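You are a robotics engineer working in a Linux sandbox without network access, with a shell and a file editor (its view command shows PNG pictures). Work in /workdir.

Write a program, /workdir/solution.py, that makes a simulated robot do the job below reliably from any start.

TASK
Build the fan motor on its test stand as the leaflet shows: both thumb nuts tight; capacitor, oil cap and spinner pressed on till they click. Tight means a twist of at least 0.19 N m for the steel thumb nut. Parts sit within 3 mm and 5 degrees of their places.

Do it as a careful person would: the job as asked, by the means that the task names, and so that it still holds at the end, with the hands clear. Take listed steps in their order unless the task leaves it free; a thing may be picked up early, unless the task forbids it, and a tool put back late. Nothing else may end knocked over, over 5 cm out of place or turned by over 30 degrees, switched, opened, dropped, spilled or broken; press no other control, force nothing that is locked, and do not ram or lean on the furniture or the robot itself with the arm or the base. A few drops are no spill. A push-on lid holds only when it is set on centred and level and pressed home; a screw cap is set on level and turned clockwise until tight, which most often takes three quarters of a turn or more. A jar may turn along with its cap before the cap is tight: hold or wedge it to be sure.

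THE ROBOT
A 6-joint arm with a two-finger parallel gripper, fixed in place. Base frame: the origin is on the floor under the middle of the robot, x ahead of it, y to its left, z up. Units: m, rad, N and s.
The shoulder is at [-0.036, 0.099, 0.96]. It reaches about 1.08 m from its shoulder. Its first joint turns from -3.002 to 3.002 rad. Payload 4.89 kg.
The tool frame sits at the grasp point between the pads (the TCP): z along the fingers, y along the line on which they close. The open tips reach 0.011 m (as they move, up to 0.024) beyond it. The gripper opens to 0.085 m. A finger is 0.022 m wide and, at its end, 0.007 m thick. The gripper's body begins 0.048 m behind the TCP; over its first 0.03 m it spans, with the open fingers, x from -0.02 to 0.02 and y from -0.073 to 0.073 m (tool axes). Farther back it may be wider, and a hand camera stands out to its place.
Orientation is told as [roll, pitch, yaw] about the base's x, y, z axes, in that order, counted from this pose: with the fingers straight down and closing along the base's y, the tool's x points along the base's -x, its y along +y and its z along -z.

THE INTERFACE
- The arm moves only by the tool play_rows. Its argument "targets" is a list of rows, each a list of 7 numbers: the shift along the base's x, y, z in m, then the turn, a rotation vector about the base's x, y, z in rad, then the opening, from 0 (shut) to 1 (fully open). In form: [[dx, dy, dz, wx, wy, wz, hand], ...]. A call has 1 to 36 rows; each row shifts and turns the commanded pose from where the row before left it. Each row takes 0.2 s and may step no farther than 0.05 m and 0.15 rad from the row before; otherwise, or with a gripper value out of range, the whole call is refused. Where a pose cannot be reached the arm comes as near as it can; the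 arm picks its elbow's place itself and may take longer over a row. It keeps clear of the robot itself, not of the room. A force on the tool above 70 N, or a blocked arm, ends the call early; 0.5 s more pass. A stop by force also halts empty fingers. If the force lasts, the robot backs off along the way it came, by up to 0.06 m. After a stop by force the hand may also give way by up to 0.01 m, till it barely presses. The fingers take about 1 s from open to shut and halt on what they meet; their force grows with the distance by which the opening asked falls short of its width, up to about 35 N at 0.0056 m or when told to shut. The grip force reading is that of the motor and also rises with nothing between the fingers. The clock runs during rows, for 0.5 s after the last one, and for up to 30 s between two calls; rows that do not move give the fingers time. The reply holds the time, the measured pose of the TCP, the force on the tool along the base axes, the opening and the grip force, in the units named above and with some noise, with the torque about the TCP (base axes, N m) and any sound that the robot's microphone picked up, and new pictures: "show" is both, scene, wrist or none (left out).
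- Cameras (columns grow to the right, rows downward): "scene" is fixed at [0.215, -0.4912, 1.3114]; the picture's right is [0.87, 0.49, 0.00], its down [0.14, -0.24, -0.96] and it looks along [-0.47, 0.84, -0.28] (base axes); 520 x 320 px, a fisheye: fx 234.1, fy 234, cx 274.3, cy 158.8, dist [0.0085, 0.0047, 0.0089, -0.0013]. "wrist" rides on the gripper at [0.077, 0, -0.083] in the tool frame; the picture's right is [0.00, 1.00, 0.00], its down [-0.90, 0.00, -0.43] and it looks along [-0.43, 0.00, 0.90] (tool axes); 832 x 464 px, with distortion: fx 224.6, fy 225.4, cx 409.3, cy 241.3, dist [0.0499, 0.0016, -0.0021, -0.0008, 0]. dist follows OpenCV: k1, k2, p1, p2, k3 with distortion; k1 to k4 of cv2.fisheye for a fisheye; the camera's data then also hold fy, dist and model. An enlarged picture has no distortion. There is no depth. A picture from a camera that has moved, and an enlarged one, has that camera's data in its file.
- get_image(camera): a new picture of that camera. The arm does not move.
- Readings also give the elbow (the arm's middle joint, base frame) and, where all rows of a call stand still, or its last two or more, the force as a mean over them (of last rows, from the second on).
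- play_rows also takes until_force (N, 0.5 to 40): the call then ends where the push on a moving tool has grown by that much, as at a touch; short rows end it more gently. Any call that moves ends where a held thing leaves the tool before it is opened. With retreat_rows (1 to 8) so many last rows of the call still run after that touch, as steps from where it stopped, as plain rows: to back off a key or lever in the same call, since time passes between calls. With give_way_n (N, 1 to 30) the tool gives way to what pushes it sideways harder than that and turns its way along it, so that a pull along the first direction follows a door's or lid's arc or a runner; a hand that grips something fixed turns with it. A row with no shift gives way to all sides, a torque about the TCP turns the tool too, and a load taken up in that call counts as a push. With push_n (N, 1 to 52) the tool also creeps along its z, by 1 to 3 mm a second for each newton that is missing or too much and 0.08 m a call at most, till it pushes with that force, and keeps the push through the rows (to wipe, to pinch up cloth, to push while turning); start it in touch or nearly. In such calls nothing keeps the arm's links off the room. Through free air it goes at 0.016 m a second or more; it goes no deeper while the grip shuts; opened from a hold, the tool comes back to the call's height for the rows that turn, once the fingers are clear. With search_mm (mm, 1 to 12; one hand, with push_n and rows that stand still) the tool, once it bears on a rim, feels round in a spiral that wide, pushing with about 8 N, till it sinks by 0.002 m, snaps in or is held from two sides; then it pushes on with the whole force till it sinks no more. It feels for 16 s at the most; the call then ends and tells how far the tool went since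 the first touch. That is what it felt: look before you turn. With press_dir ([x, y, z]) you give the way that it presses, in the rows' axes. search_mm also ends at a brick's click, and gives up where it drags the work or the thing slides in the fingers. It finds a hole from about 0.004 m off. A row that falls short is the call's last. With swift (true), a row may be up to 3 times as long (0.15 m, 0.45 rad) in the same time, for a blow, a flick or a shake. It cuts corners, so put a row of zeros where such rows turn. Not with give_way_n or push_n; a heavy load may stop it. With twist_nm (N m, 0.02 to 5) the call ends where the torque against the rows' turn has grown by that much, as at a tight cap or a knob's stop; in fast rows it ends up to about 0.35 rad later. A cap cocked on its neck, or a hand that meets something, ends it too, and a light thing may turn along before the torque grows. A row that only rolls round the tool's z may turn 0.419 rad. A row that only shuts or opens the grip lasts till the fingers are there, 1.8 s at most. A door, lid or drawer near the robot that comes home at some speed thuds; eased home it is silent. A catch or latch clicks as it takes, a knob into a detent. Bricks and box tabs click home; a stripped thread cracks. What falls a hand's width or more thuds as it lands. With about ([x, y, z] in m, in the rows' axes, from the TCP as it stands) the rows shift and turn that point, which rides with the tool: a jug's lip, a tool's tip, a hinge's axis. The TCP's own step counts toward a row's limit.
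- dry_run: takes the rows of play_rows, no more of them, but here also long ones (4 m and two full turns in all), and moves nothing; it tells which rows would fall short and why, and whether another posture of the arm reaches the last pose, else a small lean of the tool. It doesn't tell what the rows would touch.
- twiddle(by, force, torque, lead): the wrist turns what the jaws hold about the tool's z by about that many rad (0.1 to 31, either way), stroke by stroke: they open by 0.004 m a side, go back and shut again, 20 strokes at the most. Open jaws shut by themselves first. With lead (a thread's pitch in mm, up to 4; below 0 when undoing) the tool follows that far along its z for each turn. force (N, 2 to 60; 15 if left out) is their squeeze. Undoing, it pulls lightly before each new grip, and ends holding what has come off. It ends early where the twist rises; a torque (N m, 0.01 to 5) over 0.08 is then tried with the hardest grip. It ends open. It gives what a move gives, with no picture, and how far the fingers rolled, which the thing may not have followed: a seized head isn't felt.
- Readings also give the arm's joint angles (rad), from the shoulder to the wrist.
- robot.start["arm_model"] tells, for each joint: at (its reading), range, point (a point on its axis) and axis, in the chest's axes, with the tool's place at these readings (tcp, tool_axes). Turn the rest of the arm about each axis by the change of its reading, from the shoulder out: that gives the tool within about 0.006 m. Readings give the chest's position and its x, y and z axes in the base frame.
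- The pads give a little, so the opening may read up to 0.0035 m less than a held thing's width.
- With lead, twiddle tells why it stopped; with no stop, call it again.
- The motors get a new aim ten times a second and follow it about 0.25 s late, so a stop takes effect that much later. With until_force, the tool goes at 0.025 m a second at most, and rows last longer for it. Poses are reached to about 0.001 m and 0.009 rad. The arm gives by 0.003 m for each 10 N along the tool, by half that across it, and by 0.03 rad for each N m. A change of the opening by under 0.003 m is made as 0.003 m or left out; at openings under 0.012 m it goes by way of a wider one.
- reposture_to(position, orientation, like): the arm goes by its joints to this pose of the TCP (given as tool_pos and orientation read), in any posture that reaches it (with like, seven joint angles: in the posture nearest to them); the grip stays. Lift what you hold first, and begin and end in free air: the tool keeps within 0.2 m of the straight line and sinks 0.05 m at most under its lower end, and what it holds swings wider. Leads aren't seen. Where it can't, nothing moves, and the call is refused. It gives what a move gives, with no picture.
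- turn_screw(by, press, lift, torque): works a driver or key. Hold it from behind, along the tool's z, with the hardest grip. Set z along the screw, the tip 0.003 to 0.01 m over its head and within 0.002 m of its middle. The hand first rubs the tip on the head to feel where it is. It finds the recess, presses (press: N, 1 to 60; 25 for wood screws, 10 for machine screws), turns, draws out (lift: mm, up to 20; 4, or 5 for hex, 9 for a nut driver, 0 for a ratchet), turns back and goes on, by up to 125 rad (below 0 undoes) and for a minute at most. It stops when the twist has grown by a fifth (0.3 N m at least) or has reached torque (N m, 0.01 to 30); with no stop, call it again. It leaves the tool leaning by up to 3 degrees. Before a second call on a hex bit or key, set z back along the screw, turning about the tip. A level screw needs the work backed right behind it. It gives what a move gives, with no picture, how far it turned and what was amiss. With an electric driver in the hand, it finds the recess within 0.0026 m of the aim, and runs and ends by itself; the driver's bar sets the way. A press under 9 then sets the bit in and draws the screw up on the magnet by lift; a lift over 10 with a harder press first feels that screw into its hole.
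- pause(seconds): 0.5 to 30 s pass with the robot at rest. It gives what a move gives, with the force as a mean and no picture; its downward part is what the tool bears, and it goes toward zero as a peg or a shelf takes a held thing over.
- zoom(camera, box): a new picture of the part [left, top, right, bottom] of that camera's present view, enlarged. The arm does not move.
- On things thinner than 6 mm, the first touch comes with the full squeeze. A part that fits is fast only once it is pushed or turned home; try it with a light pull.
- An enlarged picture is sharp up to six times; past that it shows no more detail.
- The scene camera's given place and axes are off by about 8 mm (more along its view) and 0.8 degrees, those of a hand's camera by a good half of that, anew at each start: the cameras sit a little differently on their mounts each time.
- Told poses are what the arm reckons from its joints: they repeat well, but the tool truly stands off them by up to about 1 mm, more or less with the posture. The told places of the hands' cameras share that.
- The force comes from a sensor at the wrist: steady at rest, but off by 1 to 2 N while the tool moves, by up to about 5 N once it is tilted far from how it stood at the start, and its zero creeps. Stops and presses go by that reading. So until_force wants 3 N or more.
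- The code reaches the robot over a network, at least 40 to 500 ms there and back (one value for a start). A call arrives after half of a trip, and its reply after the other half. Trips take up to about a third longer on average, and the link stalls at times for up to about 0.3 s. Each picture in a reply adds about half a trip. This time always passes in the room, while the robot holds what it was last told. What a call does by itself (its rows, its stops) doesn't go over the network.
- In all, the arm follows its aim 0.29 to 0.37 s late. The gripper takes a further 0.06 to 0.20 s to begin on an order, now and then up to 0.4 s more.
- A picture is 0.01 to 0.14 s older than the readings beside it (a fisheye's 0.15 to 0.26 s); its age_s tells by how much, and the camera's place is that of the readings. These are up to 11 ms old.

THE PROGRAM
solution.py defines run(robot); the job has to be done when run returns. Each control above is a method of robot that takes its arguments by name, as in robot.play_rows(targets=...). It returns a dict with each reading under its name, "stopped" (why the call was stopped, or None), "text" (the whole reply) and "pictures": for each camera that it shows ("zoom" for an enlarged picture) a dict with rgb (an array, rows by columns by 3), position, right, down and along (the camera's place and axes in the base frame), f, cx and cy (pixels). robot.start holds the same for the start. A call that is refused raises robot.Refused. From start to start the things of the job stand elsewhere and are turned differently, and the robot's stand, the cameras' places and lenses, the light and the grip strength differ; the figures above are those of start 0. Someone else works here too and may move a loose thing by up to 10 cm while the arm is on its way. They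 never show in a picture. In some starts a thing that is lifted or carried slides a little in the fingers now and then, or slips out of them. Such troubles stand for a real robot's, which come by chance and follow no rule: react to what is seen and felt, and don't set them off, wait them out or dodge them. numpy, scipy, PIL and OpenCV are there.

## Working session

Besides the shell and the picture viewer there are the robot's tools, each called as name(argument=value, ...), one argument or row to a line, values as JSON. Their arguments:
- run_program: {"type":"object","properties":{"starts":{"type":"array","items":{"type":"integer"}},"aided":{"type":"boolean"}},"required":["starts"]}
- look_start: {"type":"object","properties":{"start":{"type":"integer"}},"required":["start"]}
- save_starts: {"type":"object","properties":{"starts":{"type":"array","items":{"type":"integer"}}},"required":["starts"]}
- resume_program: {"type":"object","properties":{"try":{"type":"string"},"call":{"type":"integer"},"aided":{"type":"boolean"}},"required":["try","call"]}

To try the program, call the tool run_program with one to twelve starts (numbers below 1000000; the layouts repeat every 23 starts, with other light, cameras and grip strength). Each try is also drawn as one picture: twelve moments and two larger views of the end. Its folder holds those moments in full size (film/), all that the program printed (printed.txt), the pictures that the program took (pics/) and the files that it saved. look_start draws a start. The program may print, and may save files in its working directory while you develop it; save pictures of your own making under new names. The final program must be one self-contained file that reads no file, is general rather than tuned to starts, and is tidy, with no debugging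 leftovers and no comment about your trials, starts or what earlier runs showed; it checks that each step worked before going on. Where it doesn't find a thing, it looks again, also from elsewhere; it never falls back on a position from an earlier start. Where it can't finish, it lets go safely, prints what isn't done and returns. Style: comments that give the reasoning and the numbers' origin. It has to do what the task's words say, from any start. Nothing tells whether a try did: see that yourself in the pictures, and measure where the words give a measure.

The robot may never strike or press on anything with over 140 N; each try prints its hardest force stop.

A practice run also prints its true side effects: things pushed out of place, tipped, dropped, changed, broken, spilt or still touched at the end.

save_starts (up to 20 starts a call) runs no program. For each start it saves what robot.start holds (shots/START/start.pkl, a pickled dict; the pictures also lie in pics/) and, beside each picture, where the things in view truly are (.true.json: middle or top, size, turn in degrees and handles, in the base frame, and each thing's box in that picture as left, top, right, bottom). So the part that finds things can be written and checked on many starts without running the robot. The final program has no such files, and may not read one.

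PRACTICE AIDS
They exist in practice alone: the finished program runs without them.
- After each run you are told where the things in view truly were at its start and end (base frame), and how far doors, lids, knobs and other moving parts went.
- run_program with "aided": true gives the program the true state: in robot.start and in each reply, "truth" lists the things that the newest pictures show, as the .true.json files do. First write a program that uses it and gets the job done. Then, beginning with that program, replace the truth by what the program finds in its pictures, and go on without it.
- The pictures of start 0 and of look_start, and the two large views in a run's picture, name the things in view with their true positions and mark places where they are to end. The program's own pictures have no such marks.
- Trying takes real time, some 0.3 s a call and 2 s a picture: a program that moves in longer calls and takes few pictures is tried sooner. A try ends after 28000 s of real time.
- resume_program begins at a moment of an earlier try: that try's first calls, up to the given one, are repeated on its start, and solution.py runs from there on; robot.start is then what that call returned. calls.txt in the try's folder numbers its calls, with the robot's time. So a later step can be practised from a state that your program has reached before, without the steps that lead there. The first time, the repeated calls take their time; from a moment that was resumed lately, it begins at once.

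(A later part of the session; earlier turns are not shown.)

```bash
cd /workdir; cat src/60_room.py
```

```text
# --------------------------------------------------------- room for the hand

class Hand:
    """The hand in the tool frame, with its fingers anywhere between two openings (mm).

    Sizes of fingers and palm are those of the robot's description; links, camera and the
    housings behind them were measured in pictures of the hand.
    """

    def __init__(self, narrow, wide):
        def pair(depth, inner, outer, low, high):
            outline = octagon(depth, outer - inner)
            return [(outline + (0, side * (inner + outer) / 2), low, high) for side in (-1, 1)]

        front, back = tip_reach(np.array([narrow, wide]) * MM) / MM
        inner, outer = narrow / 2, wide / 2
        self.fingers = Shape(blocks=pair(22, inner, outer + 7.5, back - 9, front)
                             + pair(22, inner, outer + 14, back - 38, back - 9))
        self.body = Shape([(0, 0, 38, -200, -92)], pair(40, inner + 2, outer + 33, -48, back - 38) + [
            (octagon(40, 132 + wide / 4), -92, -48), (octagon(25, 28) + (-42.5, 0), -119, -83),
            (octagon(64, 28) + (68, 0), -115, -83)])
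        corners = [[*corner, front * MM] for block in self.fingers.blocks[:2] for corner in block[0]]
        # Lots of points, each with the step in Terrain.MARGINS that it starts at. The few
        # corners of the tips come first, since they rule out most poses.
        self.lots = [(np.array(corners), 0), (self.fingers.cover(4 * MM), 0), (self.body.cover(10 * MM), 2)]


hand_of = lru_cache(maxsize=None)(Hand)
ANY_HAND = Hand(0, FULL_OPENING / MM)


class Ground:
    """The bench without the kit: its height with what stands on it, and where it is bare."""

    def __init__(self, kin, search, middle):
        self.level, views = search.bench, search.views
        self.grid = grid = Grid(middle - 0.62, middle + 0.62, 1.5 * MM)

        def agreed(mask_of, least_width):
            masks = [np.uint8(mask_of(view, search.paint[view])) for view in views]
            cells = np.uint8(search.share(masks, self.level, grid) > 0.5)
            cells = cv2.morphologyEx(cells, cv2.MORPH_CLOSE, disc(4))
            return cv2.morphologyEx(cells, cv2.MORPH_OPEN, disc(least_width / 2 / grid.cell))

        # The leaflet and the old fan's housing are brighter in all colours than wood is in red.
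        bright = 0.85 * np.median([np.median(view.rgb[..., 0]) for view in views])
        tall = agreed(lambda v, paint: search.backdrop[v] & ~paint["teal"] & (v.rgb.min(2) > bright), 0.012)
        boxes = agreed(lambda v, paint: search.backdrop[v] & paint["red"], 0.03)
        self.bare = agreed(lambda v, paint: paint["wood"], 0.02)
        # Seen from the robot, tall things hide all behind their foot. Behind it they are taken
        # to rise like the leaflet, which leans back by 20 degrees and is 0.26 m high.
        polar = dict(center=tuple(grid.cells(kin.base)), maxRadius=1000)
        tall, bare = (cv2.warpPolar(mask, (1000, 3600), flags=cv2.WARP_FILL_OUTLIERS, **polar)
                      for mask in (tall, self.bare))
        behind = np.cumsum(np.maximum.accumulate(tall & (np.cumsum(bare, 1) > 60), 1), 1) * grid.cell
        rise = cv2.warpPolar(np.float32(np.minimum(behind / np.tan(20 * DEG), 0.28)), grid.shape[::-1],
                             flags=cv2.WARP_INVERSE_MAP | cv2.WARP_FILL_OUTLIERS, **polar)
        self.top = np.float32(self.level + np.maximum(rise, 0.06 * boxes))


class Terrain:
    """The height of everything on the bench, cell by cell. All counts as solid down to the
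    bench, so from a pose that has room the way straight up is free as well."""

    MARGINS = np.array([1.5, 3, 4.5, 7.5, 10.5, 15]) * MM    # sideways
    HEADROOM = np.array([1.5, 1.5, 2, 2.5, 4, 6]) * MM       # and upward, with each of them
    JOINT = 0.058                                            # radius of the wrist's housings

    def __init__(self, kin, ground, things):
        self.kin, self.ground, self.grid, self.top = kin, ground, ground.grid, ground.top.copy()
        for thing in things:
            skin = thing.skin
            np.maximum.at(self.top.ravel(), self.index(skin), skin[:, 2])
        self.top = cv2.morphologyEx(self.top, cv2.MORPH_CLOSE, np.ones((3, 3)))
        self.limits = [(cv2.dilate(self.top, disc(round(margin / self.grid.cell))) + headroom).ravel()
                       for margin, headroom in zip(self.MARGINS, self.HEADROOM)]
        span = 2 * int(self.JOINT / self.grid.cell) + 1
        self.joint_limit = cv2.dilate(self.top, np.ones((span, span))).ravel() + self.JOINT

    def index(self, points):
        rows, columns = self.grid.shape
        u, v = (np.clip((points[..., k] - self.grid.origin[k]) / self.grid.cell + 0.5, 0, size - 1)
                .astype(int) for k, size in enumerate((columns, rows)))
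        return v * columns + u

    def room(self, poses, lots):
        """For each tool pose, how many of four growing margins hand and arm keep."""
        centre, wrist, beside, elbow = self.kin.solve(poses)[2]
        joints = np.stack([centre, wrist, (wrist + beside) / 2]
                          + [beside + k * (elbow - beside) for k in (0, 0.2, 0.4)], 1)
        room = 4 * (joints[..., 2] > self.joint_limit[self.index(joints)]).all(1)
        # This is the planner's inner loop: single precision, and straight into cell numbers.
        rows, columns = self.grid.shape
        to_cells = np.diag([1 / self.grid.cell] * 2 + [1, 1]) @ shift(*(self.grid.cell / 2 - self.grid.origin))
        placing = np.float32(np.swapaxes(to_cells @ poses, 0, 1)[:3])
        for points, first in lots:
            alive, points = np.flatnonzero(room), np.float32(np.c_[points, np.ones(len(points))].T)
            for chunk in np.array_split(alive, len(alive) * points.shape[1] // 50000 + 1):
                u, v, z = placing[:, chunk] @ points
                cells = np.int32(v.clip(0, rows - 1)) * columns + np.int32(u.clip(0, columns - 1))
                for level in (3, 2, 1, 0):
                    hit = (z <= self.limits[first + level].take(cells)).any(1)
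                    chunk, z, cells = chunk[hit], z[hit], cells[hit]
                    room[chunk] = np.minimum(room[chunk], level)
        return room

    def rate(self, poses, lots, rise, budget=np.inf):
        """The cost of tool poses: infinite where they collide, where the arm cannot also reach so
        far above them, or beyond a budget. One unit is a slight drawback, five a grave one."""
        flat = poses.reshape(-1, 4, 4)
        budget = np.broadcast_to(budget, poses.shape[:-2]).ravel()
        lean = angle(flat[:, :3, 2], -UP)
        cost = np.where(lean < 72 * DEG, 1.5 * (lean / (45 * DEG)) ** 3, np.inf)
        fit = np.flatnonzero(cost < budget)
        raised = shift(z=rise) @ flat[fit]
        joints, left, _ = self.kin.solve(raised)
        cost[fit] += np.where(self.kin.reaches(flat[fit]) & self.kin.reaches(raised),
                              0.2 * abs(joints[:, 5]) + 2 * np.maximum(1 - left / 0.025, 0), np.inf)
        fit = cost < budget
        cost[fit] += np.array([np.inf, 4, 1.5, 0.5, 0])[self.room(flat[fit], lots)]
        return np.where(fit, cost, np.inf).reshape(poses.shape[:-2])

    def free_spots(self, radius, count=4):
        """Bare places in easy reach where a part may be put down, with their costs."""
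        flat = self.ground.bare & (self.top < self.ground.level + 3 * MM)
        free = cv2.distanceTransform(flat, cv2.DIST_L2, 5)[::6, ::6].ravel() * self.grid.cell
        spots = self.grid.points(np.argwhere(np.ones_like(flat[::6, ::6]))[:, ::-1] * 6, self.ground.level)
        reach = np.linalg.norm((spots - self.kin.base)[:, :2], axis=1)
        cost = np.where(free > radius + 0.02, 25 * np.maximum(0.11 - free, 0) + 8 * abs(reach - 0.72), np.inf)
        chosen = []
        while len(chosen) < count and cost.min() < 4:
            chosen.append((spots[cost.argmin()], cost.min()))
            cost[np.linalg.norm(spots - chosen[-1][0], axis=1) < 0.08] = np.inf
        return chosen


# -------------------------------------------------------------------- grasps

GAP = 3.5    # mm between an open pad and the part


class Grip:
    """A way to pinch a part, in mm: across its y between two heights, where it is so wide and
    flat for such a length; or, endwise, across its z on faces of that width.

    give: how far a soft part is squashed. cost: as in Terrain.rate.
    """

    def __init__(self, kind, width, low, high, length=0, give=0, endwise=False, cost=0):
        self.kind, self.length, self.endwise, self.cost = kind, length, endwise, cost
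        self.face = 0.7 * np.array([width, width]) if endwise else np.array([length, high - low])
        self.frame = pose(turn([np.pi / 2 * endwise, 0, 0]), (low + high) / 2 * MM * UP)
        width = high - low if endwise else width
        self.span = (width - give, width + 2 * GAP)
        self.width, self.opening = width * MM, (width + 2 * GAP) * MM
        # Only when told to shut do the fingers press with their whole force.
        self.shut = (width - give) * MM if give else 0.0

    @property
    def hand(self):
        return hand_of(*self.span)

    def squash(self, opening):
        """How the part is deformed between the pads, which sink into a soft one by 0.5 mm."""
        narrowed = min((opening + 0.5 * MM) / self.width, 1) if self.shut else 1
        return self.frame @ np.diag([1, narrowed, 1, 1]) @ inv(self.frame)

    @cached_property
    def grasps(self):
        """Tool poses in the part's frame and their costs, best first."""
        pitches = np.array([0, 6, 12, 18, 25, 32, 40, 48, 55, 62, 68, 75, 90, 105, 120, 135, 150, 165])
        pitches = np.r_[pitches, -pitches[1:], 180] if self.kind.folds or not self.endwise else [0, 180]
        pitch, aside, depth = (v.ravel() for v in np.meshgrid(
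            np.multiply(pitches, DEG), np.arange(-12, 13, 3.0), np.arange(-15, 22, 1.0)))
        axes = turn(np.outer(np.pi - pitch, [0, 1, 0]))
        tips = aside[:, None] * axes[..., 0] + depth[:, None] * axes[..., 2]
        # Where the face meets the pad, which is 22 wide and 37 long.
        across, up = (9j, 13j) if self.face[0] else (1j, 41j)
        face = np.mgrid[-0.5:0.5:across, 0:1, -0.5:0.5:up].reshape(3, -1).T * np.insert(self.face, 1, 0)
        x, z = (axes[..., k] @ face.T - reach[:, None] for k, reach in ((0, aside), (2, depth)))
        met = (abs(x) < 11) & (z < 0) & (z > -37)
        overlap = np.where(met, face[:, 2], -99).max(1) - np.where(met, face[:, 2], 99).min(1)
        off = abs(np.sum(x * met, 1)) / np.maximum(met.sum(1), 1)
        cost = (self.cost + 0.4 * (min(self.face[1], 13) - np.minimum(overlap, 13)) + 0.12 * off
                + 0.03 * (abs(aside) + abs(depth - self.face[1] / 2)) + 0.8 * abs(pitch) * (not self.endwise))
        # Pads that barely overlap a soft part ride up over its edge.
        good = (overlap >= (5.2 if self.shut else 3.2)) & (off < 7.5) & (z.max(1) > -self.face[1] - 6) & (z.min(1) < -3)
        grasps = self.frame @ pose(axes[good], tips[good] * MM) @ shift(z=-tip_reach(self.width))
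        # What hangs behind the fingers cannot be seen by the hand camera.
        cost = cost[good] + 80 * np.maximum(-at(inv(grasps), self.kind.shape.middle)[:, 0] - 8 * MM, 0)
        if self.endwise or self.kind.folds and not self.length:
            # The hand may come round the other way, and on a round hub from any side.
            turns = [pose(turn([np.pi, 0, 0]), 2 * self.frame[:3, 3])] if self.endwise else spin(
                np.arange(45, 360 / self.kind.folds, 45) * DEG)
            grasps = np.vstack([grasps] + [T @ grasps for T in turns])
            cost = np.tile(cost, len(turns) + 1)
        order = np.argsort(cost)
        return grasps[order], cost[order]

    def fits(self, grasps):
        """Whether the hand meets the part with the pads' faces only."""
        hand = hand_of(self.width / MM + 1, self.span[1])
        skin = apply(inv(grasps), self.kind.shape.sparse)
        return ~(hand.fingers.contains(skin, 0.3 * MM) | hand.body.contains(skin, 2 * MM)).any(-1)


NUT_GRIP = Grip(NUT, 25, 8, 19)
GRIPS = (
    Grip(CAPACITOR, 26, 1, 39), Grip(CAPACITOR, 26, 0, 40, endwise=True),
    Grip(MOUNT, 18, 0, 14, give=4.5), Grip(MOUNT, 18, 0, 14, give=4, endwise=True),
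    Grip(REAR, 36, 0, 6, length=88), Grip(REAR, 24, 6, 12, cost=2), Grip(REAR, 24, 0, 12, endwise=True, cost=3),
    Grip(BEARING, 15.6, 0, 14), Grip(BEARING, 15.6, 0, 14, endwise=True),
    Grip(FELT, 28, 0, 7, give=4), Grip(STATOR, 58, 7, 25, length=56),
    Grip(ROTOR, 5.4, 81, 120), Grip(ROTOR, 7.6, 43, 81), Grip(ROTOR, 37.2, 19, 43),
    Grip(SPACER, 14.2, 0, 11), Grip(SPACER, 14.2, 0, 11, endwise=True),
    Grip(FRONT, 36, 15, 21, length=88), Grip(FRONT, 24, 21, 27, cost=2),
    Grip(FRONT, 24, 15, 27, endwise=True, cost=3),
    NUT_GRIP, Grip(NUT, 14, 0, 19, endwise=True),
    Grip(CAP, 34.3, 0, 17), Grip(FAN, 30, 0, 28), Grip(SPINNER, 22, 0, 11.5))

Move = namedtuple("Move", "cost price grip start pick goal place")


def likenesses(kind, flips=False):
    """The moves that leave a part looking the same."""
    turns = spin(np.linspace(0, 2 * np.pi, kind.folds or 24, endpoint=False))
    if flips and kind.reversible:
        return np.vstack([turns, turns @ pose(turn([np.pi, 0, 0]), kind.shape.height * UP)])
    return turns


def way_out(tool):
    """The steepest way up that runs along the pads, so that open fingers leave a part untouched."""
    closing = tool[..., :3, 1]
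    return unit(UP - closing * closing[..., 2:])


def best_move(terrain, thing, goals, rise, shunned=()):
    """The best way to take a thing to one of some (poses, cost) goals in one grasp, or None.

    The arm must reach so far above the goal, too. Picks like the shunned ones are avoided.
    """
    def rate(poses, grip, rise, budget):
        slant = abs(poses[..., 2, 1])
        cost = terrain.rate(poses, grip.hand.lots, rise, budget - 6 * slant) + 6 * slant
        askew = np.isfinite(cost) & (slant > 0.1)
        backed = pose(p=0.02 * way_out(poses[askew])) @ poses[askew]
        cost[askew] += np.where(terrain.room(backed, grip.hand.lots) > 0, 0, np.inf)
        return cost

    starts = thing.pose @ likenesses(thing.kind, flips=True)
    ends = np.vstack([poses for poses, _ in goals])
    prices = np.concatenate([[price] * len(poses) for poses, price in goals])[:, None]
    best = None
    for grip in (grip for grip in GRIPS if grip.kind is thing.kind):
        for first in range(0, len(grip.grasps[0]), 40):
            grasps, cost = (v[first:first + 40] for v in grip.grasps)
            # Gains of less than a fifth of a unit are not worth the search.
            budget = (best.cost - 0.2 if best else np.inf) - cost
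            if budget[0] < prices.min():
                break
            picks = starts[:, None] @ grasps
            taking = rate(picks, grip, 0.035, budget - prices.min())
            for tried in shunned:
                taking += 3 * (np.linalg.norm(picks[..., :3, :3] - tried[:3, :3], axis=(2, 3)) < 0.6)
            usable = np.flatnonzero(np.isfinite(taking).any(0))
            giving = prices + rate(ends[:, None] @ grasps[usable], grip, rise,
                                   budget[usable] - taking[:, usable].min(0) - prices)
            total = cost[usable] + taking[:, usable].min(0) + giving.min(0)
            for n in total.argsort():
                if total[n] < (best.cost if best else np.inf) and grip.fits(grasps[usable[n]]):
                    k = usable[n]
                    i, j = taking[:, k].argmin(), giving[:, n].argmin()
                    best = Move(total[n], prices[j, 0], grip, starts[i], picks[i, k], ends[j], ends[j] @ grasps[k])
    return best


def stopovers(terrain, thing):
    """Poses in which a part may be put down to be taken anew, with their costs."""
    kind, goals = thing.kind, []
    yaws = spin(np.arange(0, 360, 15) * DEG)
    for spot, cost in terrain.free_spots(kind.shape.radius):
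        attitudes = [] if kind is ROTOR else [(yaws, 0)]
        if not kind.folds and kind.shape.height < 21 * MM:
            # A squat part topples beyond some 45 degrees, so from 25 it settles on its foot.
            attitudes += [(yaws @ pose(turn([0, side * 25 * DEG, 0])), 1.5) for side in (-1, 1)]
        for aside in (-45, 0, 45):
            # Failing that it may lie with its top toward the robot, where a leaning hand comes from.
            facing = terrain.kin.azimuth(spot) + np.pi + aside * DEG
            lying = (spin(facing - np.arctan2(*thing.pose[1::-1, 2])) @ thing.pose if kind.folds
                     else pose(frame(heading(facing), UP)))
            attitudes.append((lying @ likenesses(kind), 6 + abs(aside) / 45))
        for poses, price in attitudes:
            foot = at(poses, kind.shape.middle)
            foot[:, 2] = apply(poses[0], kind.shape.sparse)[:, 2].min()
            goals.append((pose(p=spot - foot) @ poses, cost + price))
    return goals


def plan(terrain, thing, goals, rise, shunned=()):
    """The next move toward some goals, and whether it gets there; else it is a stopover."""
    direct = best_move(terrain, thing, goals, rise, shunned)
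    # A part whose tilt cannot be seen well is first stood on the bench, which sets it upright.
    sure = thing.kind.vague < 5 * DEG or angle(thing.pose[:3, 2], UP) < 1 * DEG
    if direct and direct.cost < 9 and sure:
        return direct, True
    stop = best_move(terrain, thing, stopovers(terrain, thing), 0.03, shunned)
    if stop and direct and sure:
        onward = best_move(terrain, Thing(thing.kind, stop.goal), goals, rise)
        if not onward or stop.cost - stop.price + onward.cost > direct.cost:
            stop = None
    return (stop, False) if stop else (direct, True)
```

```bash
cd /workdir; cat src/80_workplace.py src/85_carry.py
```

```text
# -------------------------------------------------------------- the workplace

def aimed(axes, point, distance, pitch, side=0.0):
    """The tool pose with these axes whose camera sees a point so far off, and so far from the
    tool's z toward the fingers and sideways."""
    return pose(axes, point - axes @ (distance * unit([-np.tan(pitch), np.tan(side), 1]) + CAMERA[:3, 3]))


class Workplace:
    """What is where on the bench, as the hand camera shows it, and the ways over it."""

    def __init__(self, robot):
        self.robot, self.arm = robot, Arm(robot)
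        self.kin = self.arm.kin
        self.lens = robot.start["pictures"]["wrist"]
        self.mount_error, self.biases = np.eye(4), []
        # A first guess for a bench of the usual height; the calibration measures it.
        self.bench = self.kin.base[2] - 0.2
        self.things = []
        self.cast = self.ground = self.stand = self.mapped = None

    def others(self, thing):
        return [other for other in self.things if other is not thing]

    def loose(self, kind=None):
        return [t for t in self.things if not (t.fitted or t.kind.fixed) and kind in (None, t.kind)]

    def terrain(self, without=None):
        state = [thing.pose.tobytes() for thing in self.others(without)]
        if self.mapped is None or self.mapped[0] != state:
            self.mapped = state, Terrain(self.kin, self.ground, self.others(without))
        return self.mapped[1]

    def route(self, goal, load=(), without=None):
        """Three legs to a pose: up, across and down, as low as hand and load can go. A part that
        slips from the fingers then has no long fall."""
        def column(T, top):
            rises = np.linspace(0, top - T[2, 3], int((top - T[2, 3]) / 0.025) + 2)
            return self.kin.drawn_in(pose(p=np.outer(rises, UP)) @ T, min(0.006, self.kin.solve(T)[1]))

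        terrain, here = self.terrain(without), self.arm.tool
        lots = [(np.vstack([ANY_HAND.lots[2][0], ANY_HAND.fingers.cover(10 * MM), *load]), 2)]
        for top in max(here[2, 3], goal[2, 3]) + np.arange(0, 0.3, 0.015):
            up, down = column(here, top), column(goal, top)[::-1]
            across = np.vstack([up[-1:], self.kin.between(up[-1], down[0], 0.015, 0.06)])
            if (terrain.room(shift(z=-0.006) @ across, lots) == 4).all():
                break
        return [leg[1:] if np.ptp(leg, axis=0).max() > 0.1 * MM else [] for leg in (up, [up[-1], down[0]], down)]

    def travel(self, goal, opening=FULL_OPENING):
        """Takes the empty hand to a pose in free air. The fingers move once they are clear."""
        arm = self.arm
        for _ in range(3):
            up, across, down = self.route(goal)
            if arm.follow(*up):
                if opening != arm.opening:
                    arm.grip(opening)
                if arm.follow(*across) and arm.follow(*down):
                    return
        raise Mishap("the arm stopped on its way: " + arm.reading["stopped"])

    def snap(self, point, radius):
        """An enlarged picture of a ball."""
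        lens, size = self.lens, np.array(self.lens["rgb"].shape[1::-1])
        due = self.arm.tool @ CAMERA
        q = at(inv(due), point)
        flat = q[:2] / q[2]
        middle = flat * (1 + lens["dist"][0] * flat @ flat) * lens["f"] + (lens["cx"], lens["cy"])
        half = size * np.clip(lens["f"] * radius / q[2] / size[1], 1 / 12, 0.48)
        middle = np.clip(middle, half, size - half)
        reply = self.robot.zoom(camera="wrist", box=[float(v) for v in (*(middle - half), *(middle + half))])
        picture, gap = reply["pictures"]["zoom"], round(self.arm.width / MM)
        # The camera's told pose is the steadier one, but it stands off the tool's by about 1 mm
        # and 2 mrad in the base frame. The mean over all pictures takes that out.
        told = told_pose(picture)
        self.biases.append([(told - due)[:3, 3], rotvec((told @ inv(due))[:3, :3])])
        offset, skew = np.mean(self.biases, 0)
        told = pose(turn(-skew) @ told[:3, :3], told[:3, 3] - offset)
        return View(picture, told, self.mount_error, [(hand_of(gap, gap).fingers, told @ inv(CAMERA))])

    def look(self, point, radius, distance, count=2, target=None):
        """Views of a ball from as different sides as reach, room and clear sight allow."""
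        azimuth = self.kin.azimuth(point)
        poses = np.array([aimed(tool_axes(azimuth + yaw * DEG, lean * DEG, azimuth), point, distance + more,
                                pitch * DEG, side * DEG)
                          for yaw in (-70, -35, 0, 35, 70) for lean in (0, 15, 30) for more in (0, 0.07)
                          for pitch in (-4, 11) for side in (-28, 0, 28)])
        sights = (poses @ CAMERA)[:, :3, 3] - point
        cost = self.terrain().rate(shift(z=-0.015) @ poses, ANY_HAND.lots, 0.03)
        cost += 15 * np.linalg.norm(sights, axis=1) + np.linalg.norm(poses[:, :3, 3] - self.arm.tool[:3, 3], axis=1)
        if target is not None:
            # Only what stands well beside the target counts as being in the way.
            lines = point + unit(sights)[:, None] * np.arange(0.015, 0.2, 0.003)[:, None]
            terrain = self.terrain(target)
            cost += 0.4 * np.minimum((terrain.limits[1][terrain.index(lines)] > lines[..., 2]).sum(1), 8)
        if not np.isfinite(cost).any():
            raise Mishap("the camera cannot be brought to look there")
        spread = 7 * np.minimum(angle(sights[:, None], sights), 45 * DEG)
        chosen = list(np.unravel_index((cost[:, None] + cost - spread).argmin(), spread.shape))
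        while len(chosen) < count:
            chosen.append((cost - 2 * spread[chosen].min(0)).argmin())
        views = []
        while chosen:
            chosen.sort(key=lambda k: -np.linalg.norm(poses[k] - self.arm.tool))
            self.travel(poses[chosen.pop()])
            views.append(self.snap(point, radius))
        return views

    def spot(self, radius, azimuth):
        return self.kin.base * [1, 1, 0] + radius * heading(azimuth) + self.bench * UP

    def overlook(self, T, point, radius):
        """A view from a pose that is higher than anything on the bench."""
        if self.ground:
            self.travel(self.kin.drawn_in(T))
        else:
            self.arm.follow(self.kin.drawn_in(T))
        return self.snap(point, radius)

    def face_stand(self):
        """The azimuth of the stand, from wide views to either side of where the arm starts."""
        first, best = self.kin.azimuth(self.arm.tool[:3, 3]), (0, None)
        for azimuth in first + np.array([0, -35, 35, -70, 70]) * DEG:
            T = pose(tool_axes(azimuth, 10 * DEG), self.spot(0.56, azimuth) + 0.39 * UP)
            view = self.overlook(T, at(T @ CAMERA, UP), 0.92)
            best = max(best, spot_stand(view, self.bench), key=lambda found: found[0])
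            if best[0] > 0.45:
                break
        if best[0] < 0.2:
            raise Trouble("the test stand is nowhere to be seen")
        return self.kin.azimuth(best[1])

    def sweep(self, azimuth, span=35 * DEG, outward=0.0):
        """Views along three arcs, which cover all of the bench that the arm reaches."""
        views = []
        for radius, lean, pitch, distance, count, way in (
                (0.6, 0, 3, 0.37, 5, 1), (0.745, 4, 7, 0.38, 6, -1), (0.89, 17, 10, 0.41, 7, 1)):
            for a in azimuth + way * np.linspace(-span, span, count):
                point = self.spot(radius + outward, a)
                T = aimed(tool_axes(a, lean * DEG), point, distance, pitch * DEG)
                views.append(self.overlook(T, point, 0.42 * distance))
        return views

    def survey(self):
        """Calibrates the camera and finds stand, boards and kit."""
        azimuth = self.face_stand()
        views, point = self.sweep(azimuth), self.spot(0.71, azimuth)
        # The calibration needs the same place seen with the hand turned and leant every way.
        for yaw, lean, toward in ((100, 0, 0), (55, 35, 55), (0, -15, 0), (0, 35, 0), (-55, 35, -55), (-100, 0, 0)):
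            axes = tool_axes(azimuth + yaw * DEG, lean * DEG, azimuth + toward * DEG)
            views.append(self.overlook(aimed(axes, point, 0.33 if lean > 0 else 0.31, 5 * DEG), point, 0.135))
        self.mount_error, self.bench = calibrate(views, self.bench)
        self.stand = Search(views, self.bench, cast_by_bench([view.rgb for view in views])).slab(STAND)
        if self.stand is None:
            raise Trouble("the test stand was not recognised")
        self.cast = cast_by_stand(views, self.stand.pose)
        search = Search(views, self.bench, self.cast, [self.stand])
        search.complete([(board, 1) for board in BOARDS])
        search.complete(KIT)
        self.things, self.ground = search.known, Ground(self.kin, search, self.stand.centre)

    def take_stock(self):
        """Looks closer at doubtful parts, and for missing ones: the hand must keep clear of them
        long before their turn. What is not found now is sought again then."""
        for thing in self.loose():
            if thing.support < thing.kind.clear and not self.confirm(thing):
                self.things.remove(thing)
        for kind, count in KIT:
            for _ in range(count - len(self.loose(kind))):
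                with suppress(Trouble):
                    self.seek(kind)

    def seek(self, kind, near=None):
        """Looks for a part that is not where it was: round about, then over all the bench."""
        azimuth = self.kin.azimuth(self.stand.centre)
        for views_of, stray in ((lambda: self.look(near * [1, 1, 0] + self.bench * UP, 0.17, 0.34, 4), 0.3),
                                (lambda: self.sweep(azimuth), 0.25),
                                (lambda: self.sweep(azimuth, 48 * DEG, -0.04), 0.5))[near is None:]:
            for thing in Search(views_of(), self.bench, self.cast, self.things, stray, kind).find(kind, 1, True):
                self.things.append(thing)
                if self.confirm(thing):
                    return thing
                self.things.remove(thing)
        raise Trouble(f"no {kind.name} was found")

    def close_views(self, thing, count):
        shape = thing.kind.shape
        return self.look(at(thing.pose, shape.middle), shape.radius + 0.022, 0.19 + shape.radius / 2, count, thing)

    def confirm(self, thing):
        """Measures a loose part from close by; tells whether it is still there."""
        kind = thing.kind
        views = self.close_views(thing, 3 if kind.vague > 5 * DEG else 2)
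        search = Search(views, self.bench, self.cast, self.others(thing), sought=kind)
        found = search.recognise(kind, thing.centre, [], [thing.pose])
        if found is None or found.support < kind.clear:
            found = search.recognise(kind, thing.centre, np.vstack(kind.tilts), [thing.pose])
        if found:
            thing.pose, thing.support = found.pose, found.support
        return found is not None

    def track(self, thing):
        """A loose part as it lies now, wherever it has got to."""
        if thing in self.things and self.confirm(thing):
            return thing
        self.things = self.others(thing)
        return self.seek(thing.kind, thing.centre)

    def fit_stand(self, views):
        T, support = fit_edges(STAND.shape, self.stand.pose, views, 3 * MM, FLAT,
                               screens(self.stand.centre, 0.1, self.others(self.stand)))
        # The fan's blades are no screens, yet they hide some two fifths of the stand's edges.
        under_fan = any(t.kind is FAN and np.linalg.norm((t.centre - T[:3, 3])[:2]) < 0.05 for t in self.things)
        return T, support / (0.6 if under_fan else 1)

    def move_stand(self, T):
        """The stand is not fixed to the bench; all that is fitted goes with it."""
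        for thing in self.things:
            if thing.fitted:
                thing.pose = T @ inv(self.stand.pose) @ thing.pose
        self.stand.pose = T

    def inspect(self, height=0.0):
        """Views of the motor about a height; they tell anew where the stand is, and the end of the shaft."""
        for _ in range(3):
            views = self.look(at(self.stand.pose, np.clip(height, 0.06, 0.095) * UP), 0.1, 0.25)
            T, support = self.fit_stand(views)
            if support > 0.7 * STAND.clear:
                break
            found = Search(self.look(self.stand.centre, 0.21, 0.42, 4), self.bench, self.cast).slab(STAND)
            self.move_stand((found or self.stand).pose)
        else:
            raise Trouble("the test stand cannot be made out")
        self.move_stand(T)
        for rotor in (t for t in self.things if t.fitted and t.kind is ROTOR):
            rotor.pose = self.fit_rotor(views, rotor).pose
        return views

    def fit_rotor(self, views, rotor):
        """Until the upper bearing is in, the rotor leans in the lower one by up to 4 degrees."""
        pivot = at(self.stand.pose @ ROTOR_STEP.place, 0.01 * UP)
        hiding, fits = screens(pivot, 0.1, self.others(rotor)), []
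        for lean in (0 * UP, *(2.4 * DEG * heading(np.arange(6) * np.pi / 3))):
            T = pose(turn(lean), pivot) @ shift(z=-0.01)
            play = play_of(ROTOR.shape, T, pivot, np.diag([0.4, 0.4, 2]) * MM, 3 * DEG * np.eye(3)[:2])
            fits.append(Thing(ROTOR, *fit_edges(ROTOR.shape, T, views, 3 * MM, play, hiding)))
        return max(fits, key=lambda fit: fit.support)


# ------------------------------------------------------------------- carrying

def stillness(shape, before, after):
    """The share of a held part's edges that two (view, pose) sights show in the same place."""
    edges, found = visible_edges(before[0], shape, before[1]), []
    if len(edges[0]) < 8:
        return 0.0
    for view, T in (before, after):
        points, pixels, normals, length = outline_in(view, T, *edges)
        scale = view.scale(points)
        off, clear = nearest_edge(view, pixels, normals, int(1 * MM * scale.mean()) + 1)
        found.append((off / scale, clear))
    (first, clear), (second, still_clear) = found
    # Between the pads a part can only move up or down in the picture. An edge that has faded
    # tells little, since light and background change on the way.
    weight = clear * length * abs(normals[:, 1])
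    return weight @ (still_clear * (abs(first - second) < 0.3 * MM)) / max(weight @ (0.8 * still_clear + 0.2), 1e-9)


class Carrier:
    """Takes a part, carries it, and keeps track of how it sits between the fingers."""

    def __init__(self, work):
        self.work, self.arm = work, work.arm
        self.thing = self.move = self.sight = None
        self.held = None    # the part's pose in the tool frame, while there is one

    @property
    def part(self):
        return self.arm.tool @ self.held

    def take(self, thing, move):
        """Grips a part and lifts it."""
        work, arm, kind, grip = self.work, self.arm, thing.kind, move.grip
        grasp = inv(move.start) @ move.pick
        work.travel(pose(p=0.028 * way_out(move.pick)) @ move.start @ grasp, grip.opening)
        # A last look, since someone may have moved it meanwhile.
        view = work.snap(at(thing.pose, kind.shape.middle), kind.shape.radius + 0.012)
        play = play_of(kind.shape, move.start, thing.centre, np.diag([1, 1, 0.1]) * MM, [0.5 * DEG * UP])
        T, support = fit_edges(kind.shape, move.start, [view], 2 * MM, play,
                               screens(thing.centre, kind.shape.radius, work.others(thing)))
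        if support < 0.55 * min(thing.support, kind.clear) or np.linalg.norm((T - move.start)[:3, 3]) > 2.5 * MM:
            raise Mishap(f"the {kind.name} is not where it was")
        self.thing, self.move, self.sight = thing, move, None
        arm.follow(T @ grasp, step=0.004, until_force=6)
        if np.linalg.norm((arm.tool - T @ grasp)[:3, 3]) > 2.5 * MM:
            self.give_up("the fingers met something")
        arm.grip(grip.shut)
        if not self.holding or arm.width > grip.width + 2.5 * MM:
            self.give_up("the fingers did not close on it as they should")
        # The pads centre and square the part; along them it stays where it lay.
        self.held = inv(grasp)
        self.held[[0, 2], 3] += (inv(arm.tool) @ T @ grasp)[[0, 2], 3]
        if not self.see_hold():
            self.give_up("it cannot be made out between the fingers")
        # No part weighs near 15 N; a pull as great is one that is caught.
        if not self.carry([shift(z=0.03) @ arm.tool], 0.005, until_force=15):
            self.give_up("it does not come free")

    @property
    def holding(self):
        grip = self.move.grip
        return self.arm.width > max(grip.shut + 0.5 * MM, grip.width - 5.5 * MM, grip.width / 2)

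    def let_go(self):
        """Opens the fingers and draws them off the part."""
        arm = self.arm
        if self.held is not None:
            self.thing.pose, self.held = self.part, None
        arm.grip(self.move.grip.opening)
        arm.follow(pose(p=0.02 * way_out(arm.tool)) @ arm.tool, step=0.008)

    def give_up(self, why):
        self.let_go()
        raise Mishap(f"{self.thing.kind.name}: {why}")

    def check(self):
        if not self.holding:
            self.give_up("it slipped out of the fingers")

    def carry(self, stations, step=0.03, **options):
        """Follows stations with the part; tells whether the arm went all the way."""
        went = self.arm.follow(*stations, step=step, **options)
        self.check()
        return went

    def bring(self, goal):
        """Carries the part to a pose in free air; tells whether it can be made out there."""
        load = [apply(self.held, self.thing.kind.shape.sparse)]
        target = self.arm.kin.drawn_in(goal @ inv(self.held), 0.003)
        for _ in range(3):
            if all(self.carry(leg) for leg in self.work.route(target, load, self.thing)):
                return self.see_hold()
        raise Mishap("the arm stopped on its way: " + self.arm.reading["stopped"])

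    def see_hold(self):
        """Measures how the part sits between the pads; tells whether it could be made out.

        One view tells little about depth, so the part counts as lying where the grasp put it
        unless the picture has changed or fits badly. Only then may it have slid or turned.
        """
        kind, grip = self.thing.kind, self.move.grip
        view = self.work.snap(at(self.part, kind.shape.middle), kind.shape.radius + 0.014)
        tool, squash = view.told @ inv(CAMERA), grip.squash(self.arm.width)
        start, pivot = tool @ self.held @ squash, at(tool, [0, 0, tip_reach(grip.width) - 5 * MM])
        (x, y, z), down = tool[:3, :3].T, -way_out(tool)
        if self.sight and stillness(kind.shape, self.sight, (view, start)) > 0.5:
            return True

        def fit(slide, pitch, shifts, turns):
            T = pose(turn(pitch * DEG * y), pivot + slide * MM * down) @ shift(*-pivot) @ start
            turns = np.array(turns + [2 * T[:3, 2]] * (not grip.length)) * DEG
            return fit_edges(kind.shape, T, [view], 2.5 * MM,
                             play_of(kind.shape, T, pivot, np.array([0.3 * y, *shifts]) * MM, turns))

        support = 0
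        if not self.sight:
            lay_askew = angle(self.move.start[:3, 2], UP) > 1e-3
            T, support = fit(0, 0, [0.4 * x, 0.3 * z], [(2.5 if lay_askew else 0.7) * y, 0.7 * x])
        if support < 0.5 * kind.clear:
            # A plain slide under its weight is likelier than a turn, which has to fit clearly better.
            slid = [fit(slide, 0, [0.2 * x, 2 * down], [y, x]) for slide in (0, 3, 6, 9, 13)]
            turned = [fit(slide, pitch, [x, z, 2 * down], [5 * y, 3 * x])
                      for slide in (0, 3, 6, 10) for pitch in (0, -8, 8, -18, 18)]
            T, support = max(slid + [(T, support - 0.08) for T, support in turned], key=lambda found: found[1])
        if support > 0.45 * kind.clear:
            self.held, self.sight = inv(tool) @ T @ inv(squash), (view, T)
        return support > 0.45 * kind.clear

    def set_down(self, goal):
        """Puts the part down on the bench, by touch."""
        self.bring(shift(z=0.015) @ goal)
        self.carry([shift(z=0.008) @ goal @ inv(self.held)], 0.002, until_force=4)
        self.arm.lower((self.part - goal)[2, 3] + 2 * MM, 3.5)
        self.let_go()

    def put_away(self):
        """Frees the hand of a part that it still holds: on bare bench, or else where it came from."""
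        if self.held is not None:
            terrain, self.thing.pose = self.work.terrain(self.thing), self.part
            choices = [(12, self.move.start)]
            for poses, price in stopovers(terrain, self.thing):
                tools = poses @ inv(self.held)
                cost = price + terrain.rate(tools, self.move.grip.hand.lots, 0.03) + 12 * abs(tools[:, 2, 1])
                choices.append((cost.min(), poses[cost.argmin()]))
            self.set_down(min(choices, key=lambda choice: choice[0])[1])
```

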